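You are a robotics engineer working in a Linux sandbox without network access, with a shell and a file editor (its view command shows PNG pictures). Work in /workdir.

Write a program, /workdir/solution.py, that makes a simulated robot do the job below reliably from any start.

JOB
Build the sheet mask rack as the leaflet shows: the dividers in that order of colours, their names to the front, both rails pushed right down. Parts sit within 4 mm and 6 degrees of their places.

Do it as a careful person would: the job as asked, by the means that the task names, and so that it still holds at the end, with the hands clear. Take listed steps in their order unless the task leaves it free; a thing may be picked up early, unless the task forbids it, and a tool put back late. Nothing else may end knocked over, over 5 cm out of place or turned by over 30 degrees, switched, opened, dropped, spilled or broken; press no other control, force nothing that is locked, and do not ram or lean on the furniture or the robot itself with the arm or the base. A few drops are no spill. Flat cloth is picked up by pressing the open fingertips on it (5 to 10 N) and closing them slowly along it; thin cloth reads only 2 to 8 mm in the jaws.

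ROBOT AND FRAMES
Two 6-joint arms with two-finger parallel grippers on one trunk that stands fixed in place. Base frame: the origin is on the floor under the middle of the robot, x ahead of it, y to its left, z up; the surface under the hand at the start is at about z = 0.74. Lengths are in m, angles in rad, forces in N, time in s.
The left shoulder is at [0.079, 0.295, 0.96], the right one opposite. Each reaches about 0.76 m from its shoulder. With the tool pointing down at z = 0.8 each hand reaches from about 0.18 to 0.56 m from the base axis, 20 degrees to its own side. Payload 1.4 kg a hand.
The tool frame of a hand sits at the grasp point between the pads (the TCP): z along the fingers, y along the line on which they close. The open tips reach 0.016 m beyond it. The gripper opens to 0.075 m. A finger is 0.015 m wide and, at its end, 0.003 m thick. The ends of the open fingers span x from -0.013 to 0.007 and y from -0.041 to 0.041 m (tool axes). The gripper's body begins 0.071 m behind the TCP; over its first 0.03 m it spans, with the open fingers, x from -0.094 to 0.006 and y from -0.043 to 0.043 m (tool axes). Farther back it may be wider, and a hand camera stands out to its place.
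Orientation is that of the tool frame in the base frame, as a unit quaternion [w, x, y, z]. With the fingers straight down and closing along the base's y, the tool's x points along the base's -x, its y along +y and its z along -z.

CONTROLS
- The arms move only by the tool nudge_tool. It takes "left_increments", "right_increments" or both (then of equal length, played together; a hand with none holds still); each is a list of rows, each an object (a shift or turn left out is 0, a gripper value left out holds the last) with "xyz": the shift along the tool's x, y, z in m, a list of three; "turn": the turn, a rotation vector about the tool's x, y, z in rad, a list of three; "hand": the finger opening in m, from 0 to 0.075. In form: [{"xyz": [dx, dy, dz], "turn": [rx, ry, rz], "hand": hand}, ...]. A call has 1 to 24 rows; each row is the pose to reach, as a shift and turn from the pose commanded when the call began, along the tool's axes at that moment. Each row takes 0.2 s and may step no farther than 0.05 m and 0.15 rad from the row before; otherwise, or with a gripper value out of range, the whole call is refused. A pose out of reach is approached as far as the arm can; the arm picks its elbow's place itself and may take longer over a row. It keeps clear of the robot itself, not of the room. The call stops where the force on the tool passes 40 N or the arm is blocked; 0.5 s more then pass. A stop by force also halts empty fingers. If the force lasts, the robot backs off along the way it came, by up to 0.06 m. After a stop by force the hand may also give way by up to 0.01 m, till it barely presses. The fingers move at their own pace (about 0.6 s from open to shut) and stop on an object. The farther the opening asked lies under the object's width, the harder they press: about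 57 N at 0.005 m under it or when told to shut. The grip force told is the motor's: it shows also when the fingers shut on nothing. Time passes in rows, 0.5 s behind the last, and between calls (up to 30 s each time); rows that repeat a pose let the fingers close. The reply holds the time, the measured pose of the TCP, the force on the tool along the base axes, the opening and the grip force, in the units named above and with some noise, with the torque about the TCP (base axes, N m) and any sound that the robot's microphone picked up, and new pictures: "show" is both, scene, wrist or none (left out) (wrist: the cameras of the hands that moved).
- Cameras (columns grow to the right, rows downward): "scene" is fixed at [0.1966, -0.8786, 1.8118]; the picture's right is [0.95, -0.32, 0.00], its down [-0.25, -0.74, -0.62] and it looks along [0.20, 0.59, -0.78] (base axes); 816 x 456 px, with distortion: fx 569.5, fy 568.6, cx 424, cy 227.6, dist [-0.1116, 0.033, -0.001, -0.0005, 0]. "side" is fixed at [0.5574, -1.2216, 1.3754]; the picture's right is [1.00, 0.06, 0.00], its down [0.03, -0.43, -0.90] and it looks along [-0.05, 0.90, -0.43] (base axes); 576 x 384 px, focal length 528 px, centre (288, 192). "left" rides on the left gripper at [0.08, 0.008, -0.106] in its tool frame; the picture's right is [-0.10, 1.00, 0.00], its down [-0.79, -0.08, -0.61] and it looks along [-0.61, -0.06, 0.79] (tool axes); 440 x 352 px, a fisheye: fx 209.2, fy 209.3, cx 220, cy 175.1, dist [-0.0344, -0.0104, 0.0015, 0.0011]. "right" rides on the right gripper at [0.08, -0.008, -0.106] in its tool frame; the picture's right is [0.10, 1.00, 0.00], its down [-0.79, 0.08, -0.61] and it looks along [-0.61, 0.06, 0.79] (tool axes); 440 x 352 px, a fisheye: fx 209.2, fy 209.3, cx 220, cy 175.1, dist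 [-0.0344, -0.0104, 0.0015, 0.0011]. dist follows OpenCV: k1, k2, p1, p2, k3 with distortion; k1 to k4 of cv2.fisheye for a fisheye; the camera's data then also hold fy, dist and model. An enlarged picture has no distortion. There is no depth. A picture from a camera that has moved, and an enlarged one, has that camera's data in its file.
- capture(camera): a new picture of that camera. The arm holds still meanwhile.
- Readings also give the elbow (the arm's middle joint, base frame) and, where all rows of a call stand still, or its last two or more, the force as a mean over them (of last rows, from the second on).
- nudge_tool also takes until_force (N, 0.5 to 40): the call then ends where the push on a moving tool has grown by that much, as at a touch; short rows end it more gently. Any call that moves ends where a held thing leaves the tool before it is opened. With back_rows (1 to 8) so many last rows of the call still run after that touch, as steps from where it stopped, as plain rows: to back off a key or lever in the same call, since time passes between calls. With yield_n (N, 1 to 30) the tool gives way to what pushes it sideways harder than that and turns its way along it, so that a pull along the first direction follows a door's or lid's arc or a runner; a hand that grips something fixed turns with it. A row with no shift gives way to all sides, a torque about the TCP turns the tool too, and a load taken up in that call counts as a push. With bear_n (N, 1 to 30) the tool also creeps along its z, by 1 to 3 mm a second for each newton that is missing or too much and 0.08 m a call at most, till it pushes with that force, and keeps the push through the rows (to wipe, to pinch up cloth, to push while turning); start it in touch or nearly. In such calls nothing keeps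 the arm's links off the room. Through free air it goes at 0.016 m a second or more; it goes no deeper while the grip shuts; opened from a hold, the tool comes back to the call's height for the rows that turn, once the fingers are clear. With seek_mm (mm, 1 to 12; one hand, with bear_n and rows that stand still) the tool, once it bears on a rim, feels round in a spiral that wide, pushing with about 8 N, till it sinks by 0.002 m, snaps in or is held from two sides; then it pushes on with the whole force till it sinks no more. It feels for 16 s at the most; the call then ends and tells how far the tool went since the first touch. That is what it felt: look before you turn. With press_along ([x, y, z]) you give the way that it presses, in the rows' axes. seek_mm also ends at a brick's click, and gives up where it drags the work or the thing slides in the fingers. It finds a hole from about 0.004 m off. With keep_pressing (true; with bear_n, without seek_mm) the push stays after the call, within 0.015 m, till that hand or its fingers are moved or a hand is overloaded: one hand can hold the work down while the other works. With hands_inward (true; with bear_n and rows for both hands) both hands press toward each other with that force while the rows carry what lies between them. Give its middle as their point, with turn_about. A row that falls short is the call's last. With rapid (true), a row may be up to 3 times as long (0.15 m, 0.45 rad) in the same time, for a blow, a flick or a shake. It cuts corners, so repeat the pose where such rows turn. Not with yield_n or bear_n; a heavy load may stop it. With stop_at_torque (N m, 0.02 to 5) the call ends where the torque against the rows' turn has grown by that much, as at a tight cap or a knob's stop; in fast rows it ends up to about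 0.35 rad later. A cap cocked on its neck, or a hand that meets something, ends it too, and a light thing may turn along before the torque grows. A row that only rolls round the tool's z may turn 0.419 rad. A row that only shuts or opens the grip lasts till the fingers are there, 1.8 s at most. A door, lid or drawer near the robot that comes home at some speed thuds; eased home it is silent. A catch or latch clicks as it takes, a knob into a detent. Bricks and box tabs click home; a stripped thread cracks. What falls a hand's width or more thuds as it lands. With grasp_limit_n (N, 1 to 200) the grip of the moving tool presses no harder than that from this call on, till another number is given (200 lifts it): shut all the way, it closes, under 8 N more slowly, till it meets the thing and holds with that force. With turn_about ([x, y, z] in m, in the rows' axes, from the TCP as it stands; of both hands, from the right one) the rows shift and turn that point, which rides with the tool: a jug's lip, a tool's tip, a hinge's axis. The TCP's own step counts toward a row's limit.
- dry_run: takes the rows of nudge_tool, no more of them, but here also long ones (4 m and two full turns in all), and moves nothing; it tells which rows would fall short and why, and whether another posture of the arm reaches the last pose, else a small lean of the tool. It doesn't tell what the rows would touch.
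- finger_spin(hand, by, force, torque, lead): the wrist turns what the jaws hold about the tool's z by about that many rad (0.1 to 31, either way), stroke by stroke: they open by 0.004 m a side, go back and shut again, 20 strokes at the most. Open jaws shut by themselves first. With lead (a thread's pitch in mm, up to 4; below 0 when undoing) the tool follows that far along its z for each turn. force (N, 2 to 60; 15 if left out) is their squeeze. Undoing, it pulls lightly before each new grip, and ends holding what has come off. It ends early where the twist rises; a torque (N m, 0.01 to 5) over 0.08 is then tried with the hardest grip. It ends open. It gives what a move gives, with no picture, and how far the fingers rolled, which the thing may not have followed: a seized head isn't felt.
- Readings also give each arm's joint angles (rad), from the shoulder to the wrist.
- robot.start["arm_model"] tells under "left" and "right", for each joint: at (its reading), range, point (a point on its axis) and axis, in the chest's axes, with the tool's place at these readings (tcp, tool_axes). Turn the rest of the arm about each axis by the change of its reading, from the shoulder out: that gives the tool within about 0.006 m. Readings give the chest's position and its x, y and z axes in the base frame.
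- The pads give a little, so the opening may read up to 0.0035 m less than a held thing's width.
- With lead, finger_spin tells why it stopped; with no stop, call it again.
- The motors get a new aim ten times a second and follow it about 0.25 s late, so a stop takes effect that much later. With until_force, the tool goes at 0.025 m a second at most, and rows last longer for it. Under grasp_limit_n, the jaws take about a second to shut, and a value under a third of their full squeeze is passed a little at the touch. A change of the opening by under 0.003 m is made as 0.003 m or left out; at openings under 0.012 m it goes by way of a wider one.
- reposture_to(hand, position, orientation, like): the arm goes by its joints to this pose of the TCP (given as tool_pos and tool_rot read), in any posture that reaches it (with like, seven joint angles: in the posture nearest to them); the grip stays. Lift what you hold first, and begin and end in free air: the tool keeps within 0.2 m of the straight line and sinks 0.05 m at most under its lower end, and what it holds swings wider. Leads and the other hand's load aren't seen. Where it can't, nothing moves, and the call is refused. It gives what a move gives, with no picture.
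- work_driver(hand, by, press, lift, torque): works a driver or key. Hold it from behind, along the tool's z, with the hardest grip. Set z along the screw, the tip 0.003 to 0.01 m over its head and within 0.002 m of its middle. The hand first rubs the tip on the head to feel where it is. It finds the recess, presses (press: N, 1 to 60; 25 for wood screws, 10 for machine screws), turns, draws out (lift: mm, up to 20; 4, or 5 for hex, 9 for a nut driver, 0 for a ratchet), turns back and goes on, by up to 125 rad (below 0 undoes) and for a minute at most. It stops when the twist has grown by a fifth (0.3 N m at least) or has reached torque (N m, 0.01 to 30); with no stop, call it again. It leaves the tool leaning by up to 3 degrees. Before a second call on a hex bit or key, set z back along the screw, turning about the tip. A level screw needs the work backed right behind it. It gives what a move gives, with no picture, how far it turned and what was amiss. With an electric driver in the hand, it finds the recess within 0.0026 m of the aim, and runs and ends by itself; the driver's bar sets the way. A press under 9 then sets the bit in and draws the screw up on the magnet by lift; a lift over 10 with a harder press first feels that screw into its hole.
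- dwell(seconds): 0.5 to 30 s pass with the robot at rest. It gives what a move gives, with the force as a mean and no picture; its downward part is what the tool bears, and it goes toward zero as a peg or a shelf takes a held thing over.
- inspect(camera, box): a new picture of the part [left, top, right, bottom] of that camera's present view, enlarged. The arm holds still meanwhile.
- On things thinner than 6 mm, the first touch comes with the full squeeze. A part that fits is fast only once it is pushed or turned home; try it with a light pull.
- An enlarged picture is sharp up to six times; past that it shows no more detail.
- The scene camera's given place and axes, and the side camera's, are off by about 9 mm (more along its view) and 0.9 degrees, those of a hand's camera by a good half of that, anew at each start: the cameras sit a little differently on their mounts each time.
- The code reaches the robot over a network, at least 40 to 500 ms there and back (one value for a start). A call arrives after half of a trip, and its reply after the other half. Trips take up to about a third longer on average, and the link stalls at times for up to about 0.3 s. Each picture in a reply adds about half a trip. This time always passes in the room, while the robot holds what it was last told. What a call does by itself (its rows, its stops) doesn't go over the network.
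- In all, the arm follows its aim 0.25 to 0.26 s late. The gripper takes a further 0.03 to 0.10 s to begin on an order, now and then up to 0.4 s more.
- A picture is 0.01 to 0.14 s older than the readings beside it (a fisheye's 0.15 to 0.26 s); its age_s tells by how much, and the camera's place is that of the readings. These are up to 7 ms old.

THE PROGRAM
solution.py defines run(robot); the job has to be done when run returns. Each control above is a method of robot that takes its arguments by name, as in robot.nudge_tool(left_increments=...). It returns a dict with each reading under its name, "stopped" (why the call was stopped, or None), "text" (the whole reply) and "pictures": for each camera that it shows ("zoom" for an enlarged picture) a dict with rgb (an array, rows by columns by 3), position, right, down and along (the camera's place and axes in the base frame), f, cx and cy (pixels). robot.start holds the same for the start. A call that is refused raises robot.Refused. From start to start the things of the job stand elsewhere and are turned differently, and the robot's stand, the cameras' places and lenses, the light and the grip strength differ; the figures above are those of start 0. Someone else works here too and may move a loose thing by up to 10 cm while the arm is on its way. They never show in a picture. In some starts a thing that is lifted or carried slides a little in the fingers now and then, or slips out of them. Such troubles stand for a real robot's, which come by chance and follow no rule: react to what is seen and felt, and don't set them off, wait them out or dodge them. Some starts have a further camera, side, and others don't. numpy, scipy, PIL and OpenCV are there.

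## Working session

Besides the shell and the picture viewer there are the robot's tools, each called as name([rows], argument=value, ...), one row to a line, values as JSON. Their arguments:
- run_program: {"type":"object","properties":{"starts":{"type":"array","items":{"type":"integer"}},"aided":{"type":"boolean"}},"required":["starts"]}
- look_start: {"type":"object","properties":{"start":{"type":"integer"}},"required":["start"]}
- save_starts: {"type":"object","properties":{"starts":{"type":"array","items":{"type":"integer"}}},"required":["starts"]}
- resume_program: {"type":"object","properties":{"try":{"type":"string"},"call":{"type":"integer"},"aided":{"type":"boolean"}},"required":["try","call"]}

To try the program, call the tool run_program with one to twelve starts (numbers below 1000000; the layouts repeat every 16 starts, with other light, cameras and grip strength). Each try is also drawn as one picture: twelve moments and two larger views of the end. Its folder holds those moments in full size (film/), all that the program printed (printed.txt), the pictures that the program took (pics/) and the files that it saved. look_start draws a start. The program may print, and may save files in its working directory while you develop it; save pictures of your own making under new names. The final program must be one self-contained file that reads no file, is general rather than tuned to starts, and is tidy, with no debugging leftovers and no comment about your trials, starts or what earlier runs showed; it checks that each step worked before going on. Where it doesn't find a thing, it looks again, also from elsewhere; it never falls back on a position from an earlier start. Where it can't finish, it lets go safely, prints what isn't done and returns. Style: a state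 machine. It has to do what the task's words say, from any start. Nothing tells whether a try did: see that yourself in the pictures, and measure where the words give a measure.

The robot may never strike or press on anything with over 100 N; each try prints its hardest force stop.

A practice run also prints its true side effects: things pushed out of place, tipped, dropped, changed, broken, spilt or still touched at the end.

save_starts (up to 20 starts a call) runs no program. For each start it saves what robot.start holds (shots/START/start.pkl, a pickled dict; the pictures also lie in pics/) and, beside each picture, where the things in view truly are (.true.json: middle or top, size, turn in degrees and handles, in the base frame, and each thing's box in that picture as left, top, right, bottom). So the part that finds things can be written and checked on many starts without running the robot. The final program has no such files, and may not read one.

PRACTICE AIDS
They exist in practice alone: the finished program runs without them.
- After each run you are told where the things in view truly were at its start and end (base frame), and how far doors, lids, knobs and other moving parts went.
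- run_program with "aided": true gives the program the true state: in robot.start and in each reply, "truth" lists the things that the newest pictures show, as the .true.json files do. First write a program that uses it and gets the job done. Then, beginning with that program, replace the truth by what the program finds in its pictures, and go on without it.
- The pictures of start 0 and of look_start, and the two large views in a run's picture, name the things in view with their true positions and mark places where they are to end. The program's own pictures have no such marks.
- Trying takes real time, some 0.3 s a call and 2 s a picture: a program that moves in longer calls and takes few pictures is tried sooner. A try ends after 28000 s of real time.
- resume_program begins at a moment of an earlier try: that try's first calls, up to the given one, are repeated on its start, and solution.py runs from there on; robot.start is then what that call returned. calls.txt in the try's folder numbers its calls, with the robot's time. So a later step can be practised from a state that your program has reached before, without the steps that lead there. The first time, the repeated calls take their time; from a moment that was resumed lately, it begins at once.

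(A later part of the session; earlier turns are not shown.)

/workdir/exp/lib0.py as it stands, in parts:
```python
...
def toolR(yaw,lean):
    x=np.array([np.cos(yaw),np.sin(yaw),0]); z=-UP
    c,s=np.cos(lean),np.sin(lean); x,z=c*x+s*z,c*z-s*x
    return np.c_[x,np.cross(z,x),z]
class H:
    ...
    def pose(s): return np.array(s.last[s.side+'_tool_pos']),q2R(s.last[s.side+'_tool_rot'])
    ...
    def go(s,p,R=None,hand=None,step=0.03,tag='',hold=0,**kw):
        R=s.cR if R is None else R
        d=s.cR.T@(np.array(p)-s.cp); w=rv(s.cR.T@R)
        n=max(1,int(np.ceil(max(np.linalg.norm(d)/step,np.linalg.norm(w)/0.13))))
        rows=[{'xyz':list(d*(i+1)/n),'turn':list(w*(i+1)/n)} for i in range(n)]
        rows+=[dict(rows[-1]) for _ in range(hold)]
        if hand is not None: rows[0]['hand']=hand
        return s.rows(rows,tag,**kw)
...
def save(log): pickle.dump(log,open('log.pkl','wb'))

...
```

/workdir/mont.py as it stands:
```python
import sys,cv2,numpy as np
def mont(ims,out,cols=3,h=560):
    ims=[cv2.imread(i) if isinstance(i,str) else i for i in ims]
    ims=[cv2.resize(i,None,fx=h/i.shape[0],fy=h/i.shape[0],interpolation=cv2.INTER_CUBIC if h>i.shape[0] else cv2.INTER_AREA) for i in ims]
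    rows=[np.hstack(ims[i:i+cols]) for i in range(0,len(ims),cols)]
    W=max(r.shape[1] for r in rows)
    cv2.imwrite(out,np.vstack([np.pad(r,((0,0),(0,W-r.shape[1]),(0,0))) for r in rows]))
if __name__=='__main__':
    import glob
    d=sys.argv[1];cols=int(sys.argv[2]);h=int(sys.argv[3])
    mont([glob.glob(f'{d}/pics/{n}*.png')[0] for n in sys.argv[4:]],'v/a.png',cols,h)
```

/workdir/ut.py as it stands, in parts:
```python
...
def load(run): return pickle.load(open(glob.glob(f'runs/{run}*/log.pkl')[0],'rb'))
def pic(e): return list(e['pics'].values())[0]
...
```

run_program(starts=[0], aided=true)

```text
start 0: the program ran to its end; ended at 62 s after 47 calls; force stops 0; side effects: none; picture: runs/005_start0/film.png
truly, at the start (base frame, m): grooved base middle [0.45, -0.15, 0.751], turned -90.0 degrees; back plate middle [0.546, -0.382, 0.811], turned -90.0 degrees; olive divider middle [0.491, 0.122, 0.801], turned -90.0 degrees; cucumber divider middle [0.496, -0.382, 0.801], turned -90.0 degrees; blueberry divider middle [0.446, 0.122, 0.801], turned -90.0 degrees; pomegranate divider middle [0.408, -0.381, 0.795], turned -90.0 degrees; honey divider middle [0.538, 0.122, 0.795], turned -90.0 degrees; aloe divider middle [0.453, -0.382, 0.795], turned -90.0 degrees; notched rail middle [0.341, 0.122, 0.755], turned 0.0 degrees; notched rail middle [0.346, -0.381, 0.755], turned 0.0 degrees; left file tray middle [0.433, 0.122, 0.75], turned -90.0 degrees; right file tray middle [0.438, -0.381, 0.75], turned -90.0 degrees
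truly, at the end (base frame, m): grooved base middle [0.403, -0.149, 0.751], turned -90.0 degrees; back plate middle [0.547, -0.382, 0.811], turned -90.0 degrees; olive divider middle [0.491, 0.122, 0.801], turned -90.0 degrees; cucumber divider middle [0.496, -0.382, 0.801], turned -90.0 degrees; blueberry divider middle [0.446, 0.122, 0.801], turned -90.0 degrees; pomegranate divider middle [0.408, -0.381, 0.795], turned -90.0 degrees; honey divider middle [0.538, 0.122, 0.795], turned -90.0 degrees; aloe divider middle [0.453, -0.382, 0.795], turned -90.0 degrees; notched rail middle [0.341, 0.122, 0.755], turned 0.0 degrees; notched rail middle [0.352, -0.381, 0.755], turned -2.0 degrees; right file tray middle [0.438, -0.381, 0.75], turned -90.0 degrees; rack leaflet middle [0.756, -0.131, 0.873], turned -78.0 degrees; left file tray middle [0.433, 0.122, 0.75], turned -90.0 degrees
None
show right t 23.9 p [ 0.3292 -0.1391  0.9288] err mm [-0.8  0.9 -1.2] deg [-0.3  0.   0.5] F [1.9, 0.8, -0.3] w 0.0109 None
 right t 26.7 p [ 0.3466 -0.3813  0.951 ] err mm [ 0.6 -0.3  1. ] deg [-0.2 -0.2  0. ] F [-2.1, 0.9, -0.5] w 0.0109 None
 right t 28.6 p [ 0.3468 -0.3814  0.7934] err mm [ 0.8 -0.4  1.4] deg [-0.1 -0.2  0.1] F [0.4, -0.6, 0.2] w 0.0109 None
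 right t 30.0 p [ 0.3463 -0.3801  0.773 ] err mm [0.3 0.9 1. ] deg [-0.1 -0.1  0.1] F [-0.6, 0.8, 0.5] w 0.0109 None
 right t 31.2 p [ 0.3467 -0.3792  0.7732] err mm [0.7 1.8 1.2] deg [-0.1 -0.1  0.2] F [0.2, 0.3, 1.2] w 0.0298 None
 right t 33.0 p [ 0.346  -0.3794  0.9311] err mm [ 0.   1.6 -0.9] deg [0.  0.  0.2] F [-0.8, 1.2, -0.7] w 0.0298 None
 left t 36.6 p [0.3015 0.221  0.9999] err mm [ 1.5  1.  -0.1] deg [ 0.  -0.1 -0.1] F [-2.0, 0.1, 1.1] w 0.075 None
tray left t 38.3 p [0.3595 0.1207 0.9278] err mm [-0.5  0.7 -2.2] deg [-0.2  0.1 -0.4] F [-2.3, 0.8, 0.0] w 0.0 None
tray left t 41.9 p [0.4209 0.2002 0.919 ] err mm [ 0.9  0.2 -1. ] deg [ 0.  -0.1 -0.2] F [-2.4, -0.5, -0.9] w 0.0 None
 left t 45.4 p [0.3014 0.2496 1.    ] err mm [ 1.4 -0.4  0. ] deg [ 0.  -0.2  0.3] F [2.0, -0.5, 1.1] w 0.0 None
 right t 48.7 p [ 0.419  -0.1486  0.8995] err mm [-1.   1.4 -0.5] deg [ 0.1  0.  -0.1] F [-2.3, -1.1, 0.3] w 0.0 None
 right t 50.7 p [ 0.5783 -0.1484  0.8   ] err mm [-1.7  1.6  0. ] deg [ 0.3  0.2 -0.2] F [-3.3, -0.8, 0.6] w 0.0 None
behind right t 52.7 p [ 0.5749 -0.1488  0.7655] err mm [-0.1  1.2  0.5] deg [ 0.3  0.1 -0.2] F [0.5, -0.2, 0.5] w 0.0 None
drag right t 53.8 p [ 0.5627 -0.1487  0.7637] err mm [ 0.7  1.3 -1.3] deg [0.1 0.1 0. ] F [3.2, 1.0, -0.5] w 0.0 None
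drag right t 54.8 p [ 0.5573 -0.1485  0.7678] err mm [8.3 1.5 2.8] deg [ 0.4 -2.  -0.1] F [4.1, 0.8, -1.3] w 0.0 None
drag right t 55.8 p [ 0.549  -0.1476  0.7715] err mm [13.   2.4  6.5] deg [ 0.5 -3.1 -0.4] F [4.8, 0.1, 0.9] w 0.0 None
drag right t 56.9 p [ 0.5398 -0.147   0.7729] err mm [16.8  3.   7.9] deg [ 0.5 -4.1 -0.2] F [4.5, 1.2, 0.4] w 0.0 None
drag right t 57.9 p [ 0.5269 -0.1465  0.7743] err mm [16.9  3.5  9.3] deg [ 0.8 -4.3 -0.3] F [5.2, -0.6, 2.6] w 0.0 None
drag right t 58.9 p [ 0.518  -0.1466  0.7753] err mm [21.   3.4 10.3] deg [ 0.9 -5.2 -0.3] F [5.4, 0.9, 1.4] w 0.0 None
drag right t 59.9 p [ 0.5063 -0.1461  0.7761] err mm [22.3  3.9 11.1] deg [ 1.1 -5.5 -0.4] F [5.8, 0.0, 1.9] w 0.0 None
 right t 61.4 p [ 0.4935 -0.1505  0.8622] err mm [-0.5 -0.5 -2.8] deg [-0.1 -0.  -0. ] F [-0.3, -0.1, -0.6] w 0.0 None
```

```bash
cd /workdir; ls runs/005_start0/pics | grep png | tr '\n' ' '; python3 - <<'E'
from ut import *
L=load('005')
ims=[(e['tag'],pic(e)['rgb']) for e in L if e['pics'] and e.get('box')]
print([t for t,_ in ims])
mont([np.clip(i[:,:,::-1]*(1.8 if 'show' in t else 1.1),0,255).astype(np.uint8) for t,i in ims[1:]],'v/a.png',3,540)
E
```

```text
000_left.png 000_right.png 000_scene.png 000_side.png 005_right.png 006_zoom.png 008_zoom.png 013_zoom.png 017_left.png 018_zoom.png 019_zoom.png 020_zoom.png 021_zoom.png 023_left.png 024_zoom.png 035_left.png 036_zoom.png 038_left.png 039_zoom.png 056_side.png 057_scene.png ['pre', 'pre', 'held', 'show', 'show', 'show', 'show', 'show2', 'tray', 'tray']
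```

View /workdir/v/a.png

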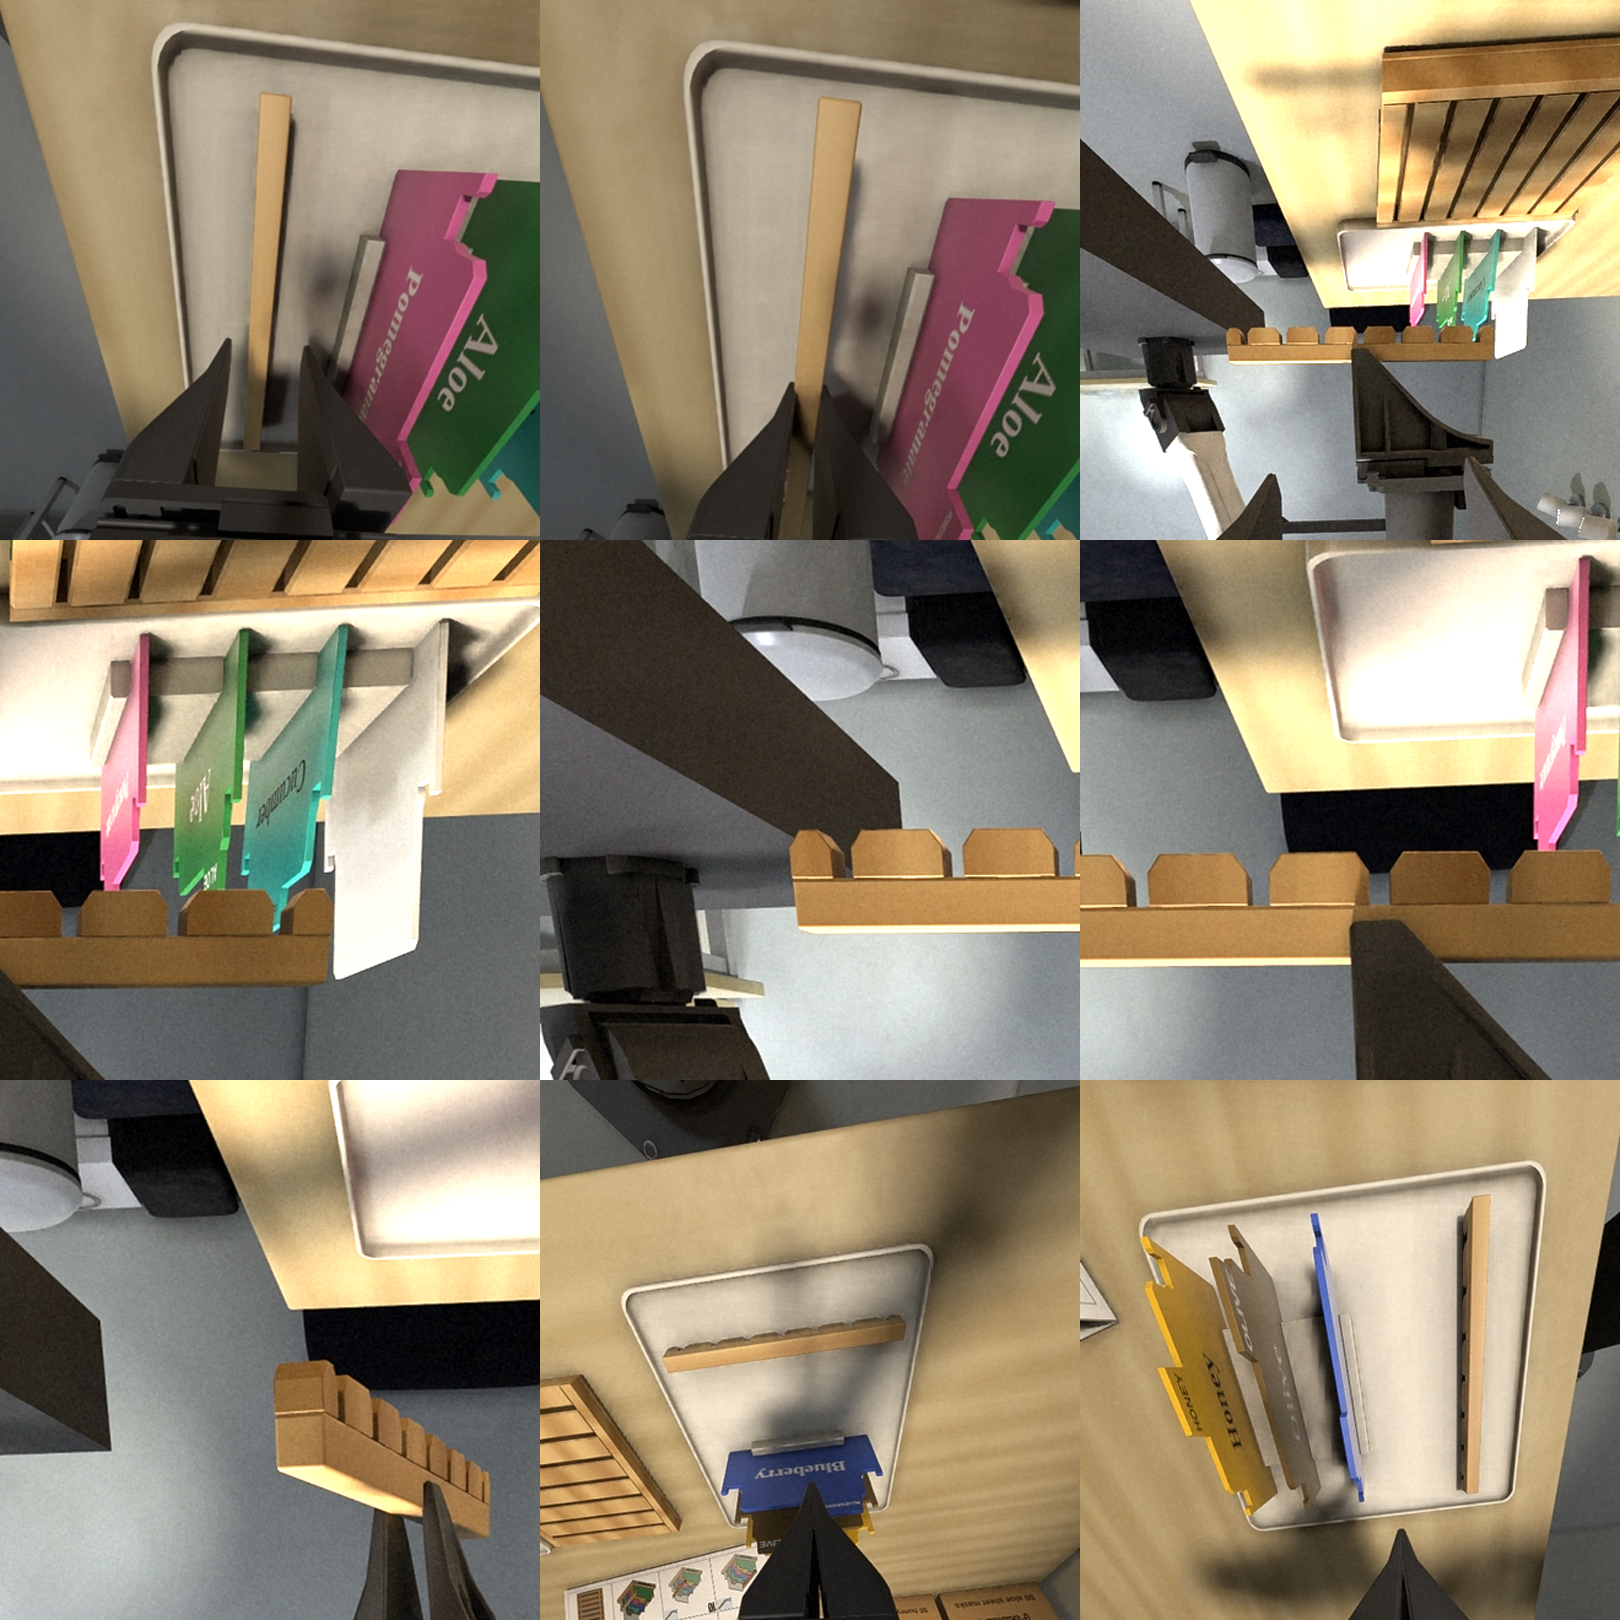

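```bash
cd /workdir
cat > exp/e4.py <<'E'
def run(robot):
    import io,contextlib
    out=[]
    with contextlib.redirect_stdout(io.StringIO()): work(robot,out)
    print('\n'.join(out))
def work(robot,out):
    log=[];R=H(robot,'right',log);L=H(robot,'left',log)
    d=np.radians
    T={}
    def upd(r,tag,held=None):
        for t in r['truth']:
            n=t['name']+('' if 'rail' not in t['name'] else 'LR'[t['centre'][1]<-0.15])
            if n in T and n!=held and n not in gone and np.linalg.norm(np.subtract(T[n]['centre'],t['centre']))>0.008: out.append(f"{tag} t={r.get('t')} MOVED {n} {T[n]['centre']} {T[n]['yaw']} -> {t['centre']} {t['yaw']} tilt {t['tilt']}")
            T[n]=t
    gone=set();upd(robot.start,'')
    def look(A,tag,held=None): A.pic();upd(log[-1]['r'],tag,held)
    for A,sg,nm in ((L,1,'olive divider'),(R,-1,'cucumber divider'),(L,1,'blueberry divider'),(R,-1,'pomegranate divider'),(L,1,'notched railL'),(R,-1,'notched railR')):
        rail='rail' in nm
        for k in range(2):
            t=T[nm];c=np.array(t['centre']);top=t['foot_top_z'][1];a=d(t['yaw']+(0 if rail else 90));n=np.array([np.cos(a),np.sin(a),0])
            Rg=toolR(a-sg*np.pi/2,0)
            if k==0: A.go([0.36,sg*0.3,0.96],toolR(d(180-sg*45),0),hand=0.03)
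            A.go([c[0],c[1],0.885],Rg);look(A,'pre '+nm)
            if np.linalg.norm(c-T[nm]['centre'])<0.005: break
        c=np.array(T[nm]['centre']);z=0.771 if rail else top-0.022
        A.go([c[0],c[1],z],Rg,until_force=12);A.go(A.cp,hand=0.0,hold=2);g=A.cp.copy();w=[A.last[A.side+'_grip_width']]
        gone.add(nm);rel=[]
        for p in (g+[0,0,0.03],[min(g[0],0.44)+0.0*(g[0]>0),g[1],0],[0.36,sg*0.15,0.98],[0.36,sg*0.4,0.98],[0.3,sg*0.64,0.86]):
            p=np.array(p)
            if p[2]==0: A.go([g[0]-0.02,g[1],0.93]);p[2]=0.98
            A.go(p,Rg if abs(p[1])<0.6 else toolR(a-sg*np.pi/2+sg*0.9,0));w.append(A.last[A.side+'_grip_width'])
            if len(w) in (2,5):
                look(A,'carry '+nm,nm);pp,RR=A.pose();rel.append((np.round(RR.T@(T[nm]['centre']-pp)*1e3).tolist(),T[nm]['tilt']))
        out.append(f'{nm[:9]} w {np.round(np.array(w)*1e3,1).tolist()} rel {rel}')
        A.go(A.cp,hand=0.04,hold=1);A.go([0.3,sg*0.5,0.97],toolR(d(180),0))
    R.go([0.42,-0.15,0.85],toolR(d(180),d(10)));look(R,'base')
    save([{k:v for k,v in e.items() if k!='pics'} for e in log])
E
cat exp/lib0.py exp/e4.py > solution.py
```

```text
(no output)
```

run_program(starts=[1,2,3,4,5,9,10,11], aided=true)

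```text
start 1: the program ran to its end; ended at 165 s after 92 calls; force stops 0; side effects: file cucumber on the floor; picture: runs/006_start1/film.png
truly, at the start (base frame, m): grooved base middle [0.42, -0.173, 0.751], turned -102.0 degrees; back plate middle [0.532, -0.45, 0.811], turned -84.0 degrees; olive divider middle [0.488, 0.136, 0.801], turned -69.0 degrees; cucumber divider middle [0.481, -0.456, 0.801], turned -84.0 degrees; blueberry divider middle [0.446, 0.12, 0.801], turned -69.0 degrees; pomegranate divider middle [0.394, -0.466, 0.795], turned -84.0 degrees; honey divider middle [0.532, 0.153, 0.795], turned -69.0 degrees; aloe divider middle [0.439, -0.461, 0.795], turned -84.0 degrees; notched rail middle [0.348, 0.082, 0.755], turned 21.0 degrees; notched rail middle [0.333, -0.472, 0.755], turned 6.0 degrees; right file tray middle [0.424, -0.462, 0.75], turned -84.0 degrees
truly, at the end (base frame, m): grooved base middle [0.42, -0.173, 0.751], turned -102.0 degrees; back plate middle [0.531, -0.449, 0.811], turned -83.0 degrees; olive divider middle [0.488, 0.136, 0.801], turned -69.0 degrees; cucumber divider middle [-0.017, -0.312, 0.002], turned -149.0 degrees; blueberry divider middle [0.446, 0.12, 0.801], turned -69.0 degrees; pomegranate divider middle [0.202, -0.767, 0.152], turned 34.0 degrees; honey divider middle [0.532, 0.153, 0.795], turned -69.0 degrees; aloe divider middle [0.438, -0.461, 0.795], turned -83.0 degrees; notched rail middle [0.348, 0.082, 0.755], turned 21.0 degrees; notched rail middle [0.275, -0.829, 0.159], turned 124.0 degrees; left file tray middle [0.434, 0.115, 0.75], turned -69.0 degrees; right file tray middle [0.423, -0.463, 0.75], turned -83.0 degrees; rack leaflet middle [0.757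, -0.071, 0.873], turned -79.0 degrees
olive div w [0.0, 0.0, 0.0, 0.0, 0.0, 0.0] rel [([11.0, -3.0, 87.0], 2), ([291.0, -27.0, 180.0], 2)]
cucumber  w [3.4, 3.4, 3.4, 3.4, 3.4, 3.4] rel [([-1.0, -3.0, 38.0], 2), ([-4.0, -4.0, 37.0], 2)]
blueberry w [0.0, 0.0, 0.0, 0.0, 0.0, 0.0] rel [([17.0, -0.0, 85.0], 2), ([296.0, 21.0, 178.0], 2)]
pomegrana w [3.4, 3.4, 3.4, 3.4, 3.4, 3.4] rel [([2.0, -5.0, 28.0], 2), ([0.0, -4.0, 27.0], 2)]
notched r w [0.0, 0.0, 0.0, 0.0, 0.0, 0.0] rel [([35.0, 8.0, 130.0], 0), ([291.0, 125.0, 225.0], 0)]
notched r w [11.2, 11.2, 11.2, 11.2, 11.2, 11.2] rel [([1.0, -7.0, 14.0], 1), ([1.0, -4.0, 13.0], 2)]

start 2: the program ran to its end; ended at 170 s after 92 calls; force stops 0; side effects: file cucumber on the floor; file rail0 on the floor; picture: runs/006_start2/film.png
truly, at the start (base frame, m): grooved base middle [0.473, -0.174, 0.751], turned -91.0 degrees; back plate middle [0.587, -0.414, 0.811], turned -83.0 degrees; olive divider middle [0.506, 0.09, 0.801], turned -91.0 degrees; cucumber divider middle [0.536, -0.42, 0.801], turned -83.0 degrees; blueberry divider middle [0.461, 0.091, 0.801], turned -91.0 degrees; pomegranate divider middle [0.449, -0.43, 0.795], turned -83.0 degrees; honey divider middle [0.553, 0.089, 0.795], turned -91.0 degrees; aloe divider middle [0.494, -0.425, 0.795], turned -83.0 degrees; notched rail middle [0.356, 0.094, 0.755], turned -1.0 degrees; notched rail middle [0.388, -0.438, 0.755], turned 7.0 degrees; left file tray middle [0.448, 0.092, 0.75], turned -91.0 degrees; right file tray middle [0.479, -0.427, 0.75], turned -83.0 degrees
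truly, at the end (base frame, m): grooved base middle [0.473, -0.174, 0.751], turned -91.0 degrees; back plate middle [0.582, -0.415, 0.811], turned -83.0 degrees; olive divider middle [0.367, 0.556, 0.742], turned -57.0 degrees; cucumber divider middle [-0.267, -0.613, 0.002], turned 167.0 degrees; blueberry divider middle [0.333, 0.456, 0.745], turned -66.0 degrees; pomegranate divider middle [0.38, -0.662, 0.152], turned 88.0 degrees; honey divider middle [0.552, 0.09, 0.795], turned -91.0 degrees; aloe divider middle [0.493, -0.425, 0.795], turned -83.0 degrees; notched rail middle [-0.042, 0.236, 0.006], turned 94.0 degrees; notched rail middle [0.369, -0.737, 0.16], turned -102.0 degrees; left file tray middle [0.447, 0.091, 0.75], turned -91.0 degrees; right file tray middle [0.474, -0.427, 0.75], turned -83.0 degrees; rack leaflet middle [0.808, -0.208, 0.873], turned -94.0 degrees
truly, parts that move: pink gift box right front ear turns from 90 (shut) to 0 (open) degrees: -0 at the start, -0 to -0 on the way, -0 at the end
olive div w [3.4, 3.4, 3.4, 3.4, 3.4, 3.4] rel [([1.0, -1.0, 39.0], 1), ([8.0, -1.0, 35.0], 1)]
cucumber  w [3.4, 3.4, 3.4, 3.4, 3.4, 3.4] rel [([1.0, 1.0, 36.0], 1), ([-6.0, -3.0, 36.0], 1)]
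blueberry w [3.4, 3.2, 3.2, 3.2, 3.2, 3.2] rel [([2.0, -1.0, 35.0], 1), ([8.0, -1.0, 33.0], 1)]
pomegrana w [3.5, 3.4, 3.4, 3.4, 3.4, 3.4] rel [([1.0, -0.0, 34.0], 1), ([-3.0, -3.0, 34.0], 1)]
notched r w [11.3, 11.3, 11.3, 11.3, 11.3, 11.3] rel [([5.0, -2.0, 13.0], 1), ([9.0, -2.0, 10.0], 1)]
notched r w [10.9, 10.9, 10.9, 10.9, 10.9, 10.9] rel [([2.0, -1.0, 20.0], 1), ([-1.0, -2.0, 21.0], 1)]

start 3: the program ran to its end; ended at 171 s after 92 calls; force stops 0; side effects: none; picture: runs/006_start3/film.png
truly, at the start (base frame, m): grooved base middle [0.425, -0.104, 0.751], turned -92.0 degrees; back plate middle [0.542, -0.375, 0.811], turned -100.0 degrees; olive divider middle [0.488, 0.223, 0.801], turned -93.0 degrees; cucumber divider middle [0.492, -0.366, 0.801], turned -100.0 degrees; blueberry divider middle [0.443, 0.225, 0.801], turned -93.0 degrees; pomegranate divider middle [0.406, -0.35, 0.795], turned -100.0 degrees; honey divider middle [0.536, 0.22, 0.795], turned -93.0 degrees; aloe divider middle [0.45, -0.358, 0.795], turned -100.0 degrees; notched rail middle [0.339, 0.231, 0.755], turned -3.0 degrees; notched rail middle [0.345, -0.339, 0.755], turned -10.0 degrees; right file tray middle [0.435, -0.355, 0.75], turned -100.0 degrees; left file tray middle [0.431, 0.226, 0.75], turned -93.0 degrees
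truly, at the end (base frame, m): grooved base middle [0.425, -0.104, 0.751], turned -92.0 degrees; back plate middle [0.541, -0.386, 0.811], turned -108.0 degrees; olive divider middle [0.367, 0.55, 0.742], turned -55.0 degrees; cucumber divider middle [0.33, -0.7, 0.152], turned -155.0 degrees; blueberry divider middle [0.363, 0.547, 0.746], turned -70.0 degrees; pomegranate divider middle [0.285, -0.611, 0.154], turned -156.0 degrees; honey divider middle [0.519, 0.211, 0.795], turned -99.0 degrees; aloe divider middle [0.455, -0.361, 0.795], turned -108.0 degrees; notched rail middle [0.286, 0.534, 0.751], turned 20.0 degrees; notched rail middle [0.296, -0.647, 0.169], turned -71.0 degrees; right file tray middle [0.441, -0.356, 0.75], turned -107.0 degrees; rack leaflet middle [0.748, 0.025, 0.873], turned -79.0 degrees; left file tray middle [0.42, 0.231, 0.75], turned -99.0 degrees
carry olive divider t=None MOVED notched railL [0.339, 0.231, 0.755] -3.0 -> [0.333, 0.237, 0.755] -5.0 tilt 0
olive div w [3.2, 3.2, 3.2, 3.2, 3.2, 3.2] rel [([-1.0, 5.0, 37.0], 4), ([10.0, 2.0, 35.0], 3)]
cucumber  w [3.4, 3.4, 3.4, 3.4, 3.4, 3.4] rel [([1.0, 5.0, 37.0], 1), ([-1.0, 5.0, 35.0], 2)]
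carry blueberry divider t=None MOVED honey divider [0.533, 0.218, 0.795] -96.0 -> [0.519, 0.211, 0.795] -99.0 tilt 6
blueberry w [3.2, 3.2, 3.2, 3.2, 3.2, 3.2] rel [([5.0, 6.0, 34.0], 4), ([16.0, 2.0, 31.0], 2)]
carry pomegranate divider t=None MOVED back plate [0.542, -0.376, 0.811] -102.0 -> [0.541, -0.386, 0.811] -108.0 tilt 0
pomegrana w [3.5, 3.5, 3.5, 3.5, 3.5, 3.5] rel [([2.0, 5.0, 31.0], 1), ([0.0, 4.0, 31.0], 2)]
notched r w [11.3, 11.3, 11.3, 11.3, 11.3, 11.3] rel [([7.0, 3.0, 10.0], 3), ([14.0, 1.0, 9.0], 2)]
notched r w [11.1, 11.1, 11.1, 11.1, 11.1, 11.1] rel [([0.0, 5.0, 15.0], 0), ([-2.0, 4.0, 15.0], 1)]

start 4: the program ran to its end; ended at 175 s after 92 calls; force stops 0; side effects: file olive on the floor; file blueberry on the floor; file pomegranate on the floor; picture: runs/006_start4/film.png
truly, at the start (base frame, m): grooved base middle [0.464, -0.17, 0.751], turned -96.0 degrees; back plate middle [0.586, -0.406, 0.811], turned -86.0 degrees; olive divider middle [0.516, 0.159, 0.801], turned -88.0 degrees; cucumber divider middle [0.535, -0.409, 0.801], turned -86.0 degrees; blueberry divider middle [0.471, 0.157, 0.801], turned -88.0 degrees; pomegranate divider middle [0.448, -0.415, 0.795], turned -86.0 degrees; honey divider middle [0.564, 0.16, 0.795], turned -88.0 degrees; aloe divider middle [0.493, -0.412, 0.795], turned -86.0 degrees; notched rail middle [0.367, 0.154, 0.755], turned 2.0 degrees; notched rail middle [0.386, -0.42, 0.755], turned 4.0 degrees; right file tray middle [0.478, -0.413, 0.75], turned -86.0 degrees
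truly, at the end (base frame, m): grooved base middle [0.464, -0.17, 0.751], turned -96.0 degrees; back plate middle [0.586, -0.408, 0.811], turned -88.0 degrees; olive divider middle [0.296, 0.391, 0.002], turned -161.0 degrees; cucumber divider middle [0.217, -0.626, 0.152], turned 6.0 degrees; blueberry divider middle [-0.128, 0.392, 0.002], turned 92.0 degrees; pomegranate divider middle [-0.382, -0.429, 0.002], turned 45.0 degrees; honey divider middle [0.565, 0.158, 0.795], turned -90.0 degrees; aloe divider middle [0.496, -0.412, 0.795], turned -88.0 degrees; notched rail middle [0.311, 0.531, 0.751], turned -142.0 degrees; notched rail middle [0.293, -0.88, 0.156], turned -19.0 degrees; right file tray middle [0.481, -0.413, 0.75], turned -88.0 degrees; left file tray middle [0.46, 0.158, 0.75], turned -90.0 degrees; rack leaflet middle [0.773, -0.017, 0.873], turned -95.0 degrees
olive div w [3.2, 3.2, 3.2, 3.2, 3.2, 3.2] rel [([1.0, 1.0, 35.0], 2), ([-7.0, 3.0, 36.0], 2)]
cucumber  w [3.2, 3.2, 3.2, 3.2, 3.2, 3.2] rel [([-1.0, 5.0, 34.0], 1), ([0.0, 5.0, 34.0], 2)]
blueberry w [3.2, 3.2, 3.2, 3.2, 3.2, 3.2] rel [([4.0, -0.0, 35.0], 2), ([-3.0, 4.0, 36.0], 2)]
pomegrana w [3.5, 3.5, 3.5, 3.5, 3.5, 3.5] rel [([1.0, 4.0, 32.0], 2), ([-1.0, 5.0, 32.0], 2)]
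notched r w [11.0, 11.0, 11.0, 11.0, 11.0, 11.0] rel [([0.0, -0.0, 16.0], 3), ([-7.0, 5.0, 17.0], 3)]
notched r w [10.8, 10.8, 10.8, 10.8, 10.8, 10.8] rel [([1.0, 4.0, 18.0], 2), ([-1.0, 5.0, 19.0], 2)]

start 5: the program ran to its end; ended at 181 s after 92 calls; force stops 0; side effects: none; picture: runs/006_start5/film.png
truly, at the start (base frame, m): grooved base middle [0.436, -0.168, 0.751], turned -89.0 degrees; back plate middle [0.496, -0.439, 0.811], turned -93.0 degrees; olive divider middle [0.427, 0.213, 0.801], turned -95.0 degrees; cucumber divider middle [0.446, -0.437, 0.801], turned -93.0 degrees; blueberry divider middle [0.383, 0.217, 0.801], turned -95.0 degrees; pomegranate divider middle [0.358, -0.433, 0.795], turned -93.0 degrees; honey divider middle [0.475, 0.209, 0.795], turned -95.0 degrees; aloe divider middle [0.403, -0.435, 0.795], turned -93.0 degrees; notched rail middle [0.278, 0.226, 0.755], turned -5.0 degrees; notched rail middle [0.296, -0.43, 0.755], turned -3.0 degrees; left file tray middle [0.37, 0.218, 0.75], turned -95.0 degrees; right file tray middle [0.388, -0.434, 0.75], turned -93.0 degrees
truly, at the end (base frame, m): grooved base middle [0.436, -0.168, 0.751], turned -89.0 degrees; back plate middle [0.5, -0.439, 0.811], turned -92.0 degrees; olive divider middle [0.349, 0.595, 0.742], turned -53.0 degrees; cucumber divider middle [0.229, -0.943, 0.152], turned -92.0 degrees; blueberry divider middle [0.387, 0.219, 0.801], turned -96.0 degrees; pomegranate divider middle [0.318, -0.436, 0.767], turned -91.0 degrees; honey divider middle [0.471, 0.209, 0.795], turned -96.0 degrees; aloe divider middle [0.405, -0.435, 0.795], turned -92.0 degrees; notched rail middle [0.334, 0.556, 0.75], turned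 -133.0 degrees; notched rail middle [0.298, -0.431, 0.756], turned -2.0 degrees; rack leaflet middle [0.702, -0.132, 0.873], turned -93.0 degrees; right file tray middle [0.39, -0.434, 0.75], turned -92.0 degrees; left file tray middle [0.367, 0.219, 0.75], turned -96.0 degrees
olive div w [3.3, 3.3, 3.3, 3.3, 3.3, 3.3] rel [([2.0, 3.0, 33.0], 2), ([8.0, 0.0, 33.0], 2)]
cucumber  w [3.3, 3.3, 3.0, 3.0, 3.0, 3.0] rel [([-1.0, 1.0, 62.0], 0), ([-2.0, -1.0, 60.0], 1)]
blueberry w [3.3, 0.0, 0.0, 0.0, 0.0, 0.0] rel [([-2.0, -1.0, 65.0], 3), ([181.0, -44.0, 177.0], 6)]
pomegrana w [3.3, 3.3, 0.0, 0.0, 0.0, 0.0] rel [([1.0, 2.0, 28.0], 1), ([-39.0, -53.0, 211.0], 83)]
notched r w [11.5, 11.5, 11.5, 11.5, 11.5, 11.5] rel [([10.0, 2.0, 7.0], 1), ([17.0, 0.0, 8.0], 2)]
notched r w [0.0, 0.0, 0.0, 0.0, 0.0, 0.0] rel [([3.0, -1.0, 61.0], 3), ([-36.0, -57.0, 221.0], 3)]

start 9: the program ran to its end; ended at 177 s after 92 calls; force stops 0; side effects: file olive on the floor; file blueberry on the floor; file cucumber was dropped, not set down; file blueberry was dropped, not set down; file pomegranate was dropped, not set down; picture: runs/006_start9/film.png
truly, at the start (base frame, m): grooved base middle [0.464, -0.137, 0.751], turned -87.0 degrees; back plate middle [0.577, -0.409, 0.811], turned -90.0 degrees; olive divider middle [0.535, 0.17, 0.801], turned -83.0 degrees; cucumber divider middle [0.527, -0.409, 0.801], turned -90.0 degrees; blueberry divider middle [0.49, 0.164, 0.801], turned -83.0 degrees; pomegranate divider middle [0.439, -0.409, 0.795], turned -90.0 degrees; honey divider middle [0.582, 0.176, 0.795], turned -83.0 degrees; aloe divider middle [0.484, -0.409, 0.795], turned -90.0 degrees; notched rail middle [0.386, 0.15, 0.755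], turned 7.0 degrees; notched rail middle [0.377, -0.408, 0.755], turned 0.0 degrees; right file tray middle [0.469, -0.409, 0.75], turned -90.0 degrees; left file tray middle [0.478, 0.162, 0.75], turned -83.0 degrees
truly, at the end (base frame, m): grooved base middle [0.464, -0.137, 0.751], turned -87.0 degrees; back plate middle [0.577, -0.408, 0.811], turned -89.0 degrees; olive divider middle [0.283, 0.54, 0.002], turned -53.0 degrees; cucumber divider middle [0.217, -0.846, 0.152], turned -60.0 degrees; blueberry divider middle [-0.303, 0.237, 0.002], turned -102.0 degrees; pomegranate divider middle [0.155, -0.874, 0.156], turned -123.0 degrees; honey divider middle [0.586, 0.181, 0.795], turned -79.0 degrees; aloe divider middle [0.481, -0.409, 0.795], turned -89.0 degrees; notched rail middle [0.33, 0.59, 0.746], turned -114.0 degrees; notched rail middle [0.181, -0.617, 0.156], turned 131.0 degrees; right file tray middle [0.466, -0.41, 0.75], turned -89.0 degrees; left file tray middle [0.483, 0.161, 0.75], turned -79.0 degrees; rack leaflet middle [0.778, -0.078, 0.873], turned -80.0 degrees
olive div w [3.4, 3.4, 3.4, 3.4, 3.4, 3.4] rel [([2.0, -3.0, 38.0], 2), ([-7.0, -4.0, 39.0], 3)]
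cucumber  w [3.4, 3.4, 3.4, 3.4, 3.4, 3.4] rel [([-0.0, -2.0, 35.0], 2), ([-2.0, -4.0, 34.0], 2)]
blueberry w [3.4, 3.4, 3.4, 3.4, 3.4, 3.4] rel [([2.0, -4.0, 32.0], 3), ([-7.0, -4.0, 35.0], 3)]
pomegrana w [3.5, 3.5, 3.5, 3.5, 3.5, 3.5] rel [([0.0, -3.0, 33.0], 2), ([-2.0, -3.0, 33.0], 2)]
notched r w [11.0, 11.0, 11.0, 11.0, 11.0, 11.0] rel [([0.0, -3.0, 15.0], 4), ([-8.0, -3.0, 16.0], 4)]
notched r w [11.0, 11.0, 11.0, 11.0, 11.0, 11.0] rel [([2.0, -1.0, 17.0], 2), ([2.0, -3.0, 18.0], 2)]

start 10: the program ran to its end; ended at 167 s after 92 calls; force stops 0; side effects: none; picture: runs/006_start10/film.png
truly, at the start (base frame, m): grooved base middle [0.431, -0.175, 0.751], turned -93.0 degrees; back plate middle [0.537, -0.47, 0.811], turned -100.0 degrees; olive divider middle [0.474, 0.194, 0.801], turned -83.0 degrees; cucumber divider middle [0.487, -0.461, 0.801], turned -100.0 degrees; blueberry divider middle [0.429, 0.189, 0.801], turned -83.0 degrees; pomegranate divider middle [0.401, -0.446, 0.795], turned -100.0 degrees; honey divider middle [0.521, 0.2, 0.795], turned -83.0 degrees; aloe divider middle [0.445, -0.454, 0.795], turned -100.0 degrees; notched rail middle [0.325, 0.176, 0.755], turned 7.0 degrees; notched rail middle [0.34, -0.435, 0.755], turned -10.0 degrees; right file tray middle [0.43, -0.451, 0.75], turned -100.0 degrees; left file tray middle [0.416, 0.187, 0.75], turned -83.0 degrees
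truly, at the end (base frame, m): grooved base middle [0.431, -0.175, 0.751], turned -93.0 degrees; back plate middle [0.539, -0.476, 0.811], turned -104.0 degrees; olive divider middle [0.371, 0.57, 0.742], turned -54.0 degrees; cucumber divider middle [0.24, -0.597, 0.742], turned -161.0 degrees; blueberry divider middle [0.353, 0.555, 0.746], turned -49.0 degrees; pomegranate divider middle [0.383, -0.652, 0.152], turned 72.0 degrees; honey divider middle [0.52, 0.2, 0.795], turned -83.0 degrees; aloe divider middle [0.442, -0.453, 0.795], turned -104.0 degrees; notched rail middle [0.297, 0.517, 0.752], turned -139.0 degrees; notched rail middle [0.271, -0.592, 0.753], turned 180.0 degrees; right file tray middle [0.431, -0.45, 0.75], turned -104.0 degrees; rack leaflet middle [0.743, -0.208, 0.873], turned -92.0 degrees; left file tray middle [0.416, 0.187, 0.75], turned -83.0 degrees
olive div w [3.4, 3.4, 3.4, 3.4, 3.4, 3.4] rel [([1.0, -1.0, 37.0], 1), ([3.0, -1.0, 37.0], 0)]
cucumber  w [3.4, 3.4, 3.4, 3.4, 3.4, 3.4] rel [([-0.0, 2.0, 36.0], 2), ([-1.0, 2.0, 36.0], 2)]
blueberry w [3.4, 2.6, 2.6, 2.6, 2.6, 2.6] rel [([-1.0, -2.0, 61.0], 0), ([2.0, 0.0, 60.0], 0)]
pomegrana w [3.5, 3.5, 3.5, 3.5, 3.5, 3.5] rel [([-2.0, 2.0, 33.0], 1), ([-3.0, 2.0, 32.0], 2)]
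notched r w [11.0, 11.0, 11.0, 11.0, 11.0, 11.0] rel [([3.0, -2.0, 13.0], 0), ([4.0, -1.0, 12.0], 1)]
notched r w [11.0, 10.9, 10.9, 10.9, 10.9, 10.9] rel [([2.0, 4.0, 20.0], 2), ([-2.0, 2.0, 19.0], 2)]

start 11: the program ran to its end; ended at 156 s after 92 calls; force stops 0; side effects: none; picture: runs/006_start11/film.png
truly, at the start (base frame, m): grooved base middle [0.435, -0.164, 0.751], turned -92.0 degrees; back plate middle [0.539, -0.393, 0.811], turned -86.0 degrees; olive divider middle [0.476, 0.178, 0.801], turned -80.0 degrees; cucumber divider middle [0.488, -0.396, 0.801], turned -86.0 degrees; blueberry divider middle [0.432, 0.17, 0.801], turned -80.0 degrees; pomegranate divider middle [0.401, -0.402, 0.795], turned -86.0 degrees; honey divider middle [0.523, 0.187, 0.795], turned -80.0 degrees; aloe divider middle [0.446, -0.399, 0.795], turned -86.0 degrees; notched rail middle [0.329, 0.152, 0.755], turned 10.0 degrees; notched rail middle [0.339, -0.406, 0.755], turned 4.0 degrees; left file tray middle [0.419, 0.168, 0.75], turned -80.0 degrees; right file tray middle [0.431, -0.4, 0.75], turned -86.0 degrees
truly, at the end (base frame, m): grooved base middle [0.435, -0.164, 0.751], turned -92.0 degrees; back plate middle [0.539, -0.393, 0.811], turned -86.0 degrees; olive divider middle [0.347, 0.558, 0.742], turned -40.0 degrees; cucumber divider middle [0.258, -0.576, 0.746], turned -143.0 degrees; blueberry divider middle [0.278, 0.511, 0.745], turned -56.0 degrees; pomegranate divider middle [0.168, -0.807, 0.152], turned -3.0 degrees; honey divider middle [0.522, 0.186, 0.795], turned -80.0 degrees; aloe divider middle [0.446, -0.399, 0.795], turned -86.0 degrees; notched rail middle [0.328, 0.152, 0.755], turned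 10.0 degrees; notched rail middle [0.33, -0.782, 0.156], turned -40.0 degrees; right file tray middle [0.431, -0.4, 0.75], turned -86.0 degrees; rack leaflet middle [0.736, -0.041, 0.873], turned -90.0 degrees; left file tray middle [0.418, 0.168, 0.75], turned -80.0 degrees
olive div w [3.2, 3.2, 3.2, 3.2, 3.2, 3.2] rel [([-0.0, 0.0, 36.0], 0), ([2.0, -2.0, 36.0], 2)]
cucumber  w [3.2, 3.2, 3.2, 3.2, 3.2, 3.2] rel [([-1.0, 1.0, 36.0], 1), ([2.0, 3.0, 36.0], 1)]
blueberry w [3.2, 3.2, 3.2, 3.2, 3.2, 3.2] rel [([4.0, 2.0, 34.0], 0), ([4.0, -1.0, 33.0], 2)]
pomegrana w [3.6, 3.6, 3.6, 3.6, 3.6, 3.2] rel [([0.0, 2.0, 31.0], 1), ([0.0, 2.0, 31.0], 1)]
notched r w [0.0, 0.0, 0.0, 0.0, 0.0, 0.0] rel [([9.0, 8.0, 113.0], 0), ([238.0, 71.0, 223.0], 0)]
notched r w [11.2, 11.2, 11.2, 11.2, 11.2, 11.2] rel [([2.0, 3.0, 16.0], 2), ([1.0, 2.0, 16.0], 1)]
```

```bash
cd /workdir
python3 - <<'E'
from ut import *
for run,rng in (('006_start5',range(14,62)),('006_start10',range(30,42))):
  L=load(run)
  for i in rng:
    e=L[i];r=e['r'];s=e['side']
    if 't' in r and 'cp' in e: print(i,s[0],r['t'],np.round(r[s+'_tool_pos'],3),np.round((r[s+'_tool_pos']-e['cp'])*1e3),r[s+'_force'],r[s+'_grip_width'],r[s+'_finger_force'],(r['stopped'] or '')[:70],[ (k,v) for k,v in r.items() if 'sound' in k or 'hear' in k or 'micro' in k])
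E
```

```text
14 l 27.3 [0.301 0.501 0.969] [ 1.  1. -1.] [0.5, 0.4, -1.1] 0.0403 0.1  []
15 r 29.5 [ 0.36  -0.301  0.961] [ 0. -1.  1.] [-1.0, 0.6, 0.0] 0.0303 0.1  []
16 r 34.0 [ 0.445 -0.437  0.884] [-1. -0. -1.] [-2.9, 2.0, -0.8] 0.0303 0.0  []
18 r 37.0 [ 0.445 -0.437  0.838] [-1. -0.  1.] [0.2, -0.3, -0.1] 0.0303 0.0  []
19 r 38.5 [ 0.447 -0.438  0.836] [ 1. -1. -0.] [0.3, 0.3, 0.7] 0.0033 58.7  []
20 r 39.6 [ 0.447 -0.438  0.865] [ 1. -1. -2.] [-0.1, 1.0, -1.2] 0.0033 58.9  []
22 r 41.3 [ 0.427 -0.438  0.926] [ 1. -1. -4.] [-0.1, -0.4, -1.9] 0.003 58.7  []
23 r 42.4 [ 0.441 -0.438  0.978] [ 1. -1. -2.] [-3.5, 0.9, -2.5] 0.003 59.7  []
24 r 45.1 [ 0.359 -0.15   0.98 ] [-1.  0.  0.] [1.8, 0.3, -0.3] 0.003 58.7  []
25 r 47.8 [ 0.361 -0.402  0.979] [ 1. -2. -1.] [0.8, 0.4, -1.8] 0.003 59.1  []
27 r 50.9 [ 0.299 -0.641  0.861] [-1. -1.  1.] [-1.5, 2.1, -0.1] 0.003 58.8  []
28 r 52.2 [ 0.299 -0.641  0.861] [-1. -1.  1.] [-0.2, 0.4, -0.5] 0.04 0.0  [('heard', 'thud')]
29 r 56.9 [ 0.3   -0.501  0.97 ] [ 0. -1. -0.] [1.5, -1.3, -0.4] 0.04 0.0  []
30 l 59.0 [0.359 0.297 0.957] [-1. -3. -3.] [-0.9, 0.5, -0.6] 0.0303 0.1  []
31 l 63.3 [0.382 0.218 0.885] [-1.  2. -0.] [2.2, -0.4, 0.5] 0.0303 0.0  []
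33 l 66.3 [0.384 0.218 0.836] [ 1.  1. -0.] [-0.1, 0.1, 1.0] 0.0303 0.0  []
34 l 67.8 [0.385 0.218 0.836] [ 2.  1. -1.] [1.0, 0.9, 0.5] 0.0033 59.2  []
35 l 69.1 [0.384 0.218 0.866] [0. 0. 0.] [-0.1, -0.5, -0.4] 0.0 42.7 stopped in row 2 (left hand): the held thing left the tool; the comman []
37 l 70.7 [0.364 0.217 0.929] [ 1.  0. -1.] [-0.8, 0.6, -0.9] 0.0 43.0  []
38 l 71.8 [0.383 0.214 0.979] [ 0. -3. -1.] [-1.4, -0.1, -0.5] 0.0 42.3  []
39 l 73.2 [0.36  0.15  0.978] [ 0. -0. -2.] [1.2, -0.4, 0.2] 0.0 42.6  []
40 l 75.7 [0.359 0.402 0.978] [-1.  2. -1.] [-1.7, -1.8, -0.4] 0.0 42.5  []
42 l 78.7 [0.31  0.574 0.896] [0. 0. 0.] [-0.5, -4.2, 1.7] 0.0 42.5 stopped in row 10 (left hand): the arm was blocked (forearm on somethi []
43 l 80.2 [0.31  0.574 0.896] [ 1.  0. -0.] [0.3, -2.9, 1.0] 0.04 0.1  []
44 l 84.3 [0.302 0.505 0.964] [ 2.  5. -6.] [2.1, 0.6, 1.1] 0.04 0.0  []
45 r 86.5 [ 0.362 -0.302  0.958] [ 2. -3. -2.] [-1.2, 0.6, -1.7] 0.03 0.0  []
46 r 91.1 [ 0.364 -0.435  0.884] [ 1. -2. -1.] [2.5, -0.8, -0.3] 0.03 0.1  []
48 r 94.5 [ 0.363 -0.435  0.823] [-0. -2. -2.] [-0.5, 0.6, 0.2] 0.03 0.1  []
49 r 96.2 [ 0.36  -0.435  0.823] [-3. -2. -2.] [-0.7, 0.7, -0.5] 0.0033 59.1  []
50 r 97.3 [ 0.363 -0.436  0.853] [-0. -3. -2.] [-0.5, 1.1, -1.3] 0.0033 59.2  []
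52 r 99.0 [ 0.344 -0.436  0.929] [0. 0. 0.] [-0.1, 0.2, -0.8] 0.0 43.7 stopped in row 3 (right hand): the held thing left the tool; the comma []
53 r 100.1 [ 0.363 -0.432  0.98 ] [0. 1. 0.] [-1.5, -0.5, -1.2] 0.0 44.2  []
54 r 102.8 [ 0.36  -0.15   0.979] [ 0.  1. -1.] [-2.4, -0.8, -0.3] 0.0 44.7  []
55 r 105.3 [ 0.36  -0.398  0.979] [ 0.  2. -1.] [-1.8, 0.8, -1.2] 0.0 43.8  []
57 r 108.4 [ 0.299 -0.639  0.86 ] [-1.  1.  0.] [-1.1, 1.1, -0.6] 0.0 44.9  []
58 r 109.7 [ 0.299 -0.641  0.86 ] [-1. -1.  0.] [-0.9, 1.2, 0.2] 0.04 0.1  []
59 r 114.4 [ 0.301 -0.501  0.97 ] [ 1. -1.  0.] [0.1, -0.2, -0.9] 0.04 0.1  []
60 l 116.5 [0.364 0.308 0.953] [ 4.  8. -7.] [0.9, 0.4, 0.0] 0.03 0.0  []
61 l 120.8 [0.282 0.233 0.874] [  6.   6. -11.] [-0.8, -0.2, 0.0] 0.03 0.1  []
30 l 54.2 [0.362 0.301 0.959] [ 2.  1. -1.] [-2.3, 0.4, -1.2] 0.0302 0.1  []
31 l 58.8 [0.431 0.19  0.885] [ 2.  2. -0.] [0.5, 0.4, -0.2] 0.0302 0.0  []
33 l 61.4 [0.432 0.191 0.835] [ 3.  3. -2.] [-0.2, -0.6, 0.3] 0.0302 0.2  []
34 l 62.8 [0.431 0.191 0.836] [ 2.  3. -1.] [-0.3, 0.4, 2.8] 0.0034 55.6  []
35 l 63.8 [0.431 0.19  0.864] [ 2.  2. -3.] [-1.0, 1.1, -0.4] 0.0026 56.1  []
37 l 65.0 [0.41  0.189 0.928] [ 1.  1. -2.] [0.5, 0.0, -1.8] 0.0026 56.3  []
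38 l 66.0 [0.432 0.188 0.978] [ 3. -0. -2.] [-1.8, 0.2, -0.8] 0.0026 56.4  []
39 l 67.2 [0.363 0.149 0.976] [ 3. -1. -4.] [2.4, -0.5, 0.0] 0.0026 55.7  []
40 l 69.5 [0.362 0.401 0.98 ] [ 2.  1. -0.] [-2.3, -0.9, -1.5] 0.0026 55.9  []
```

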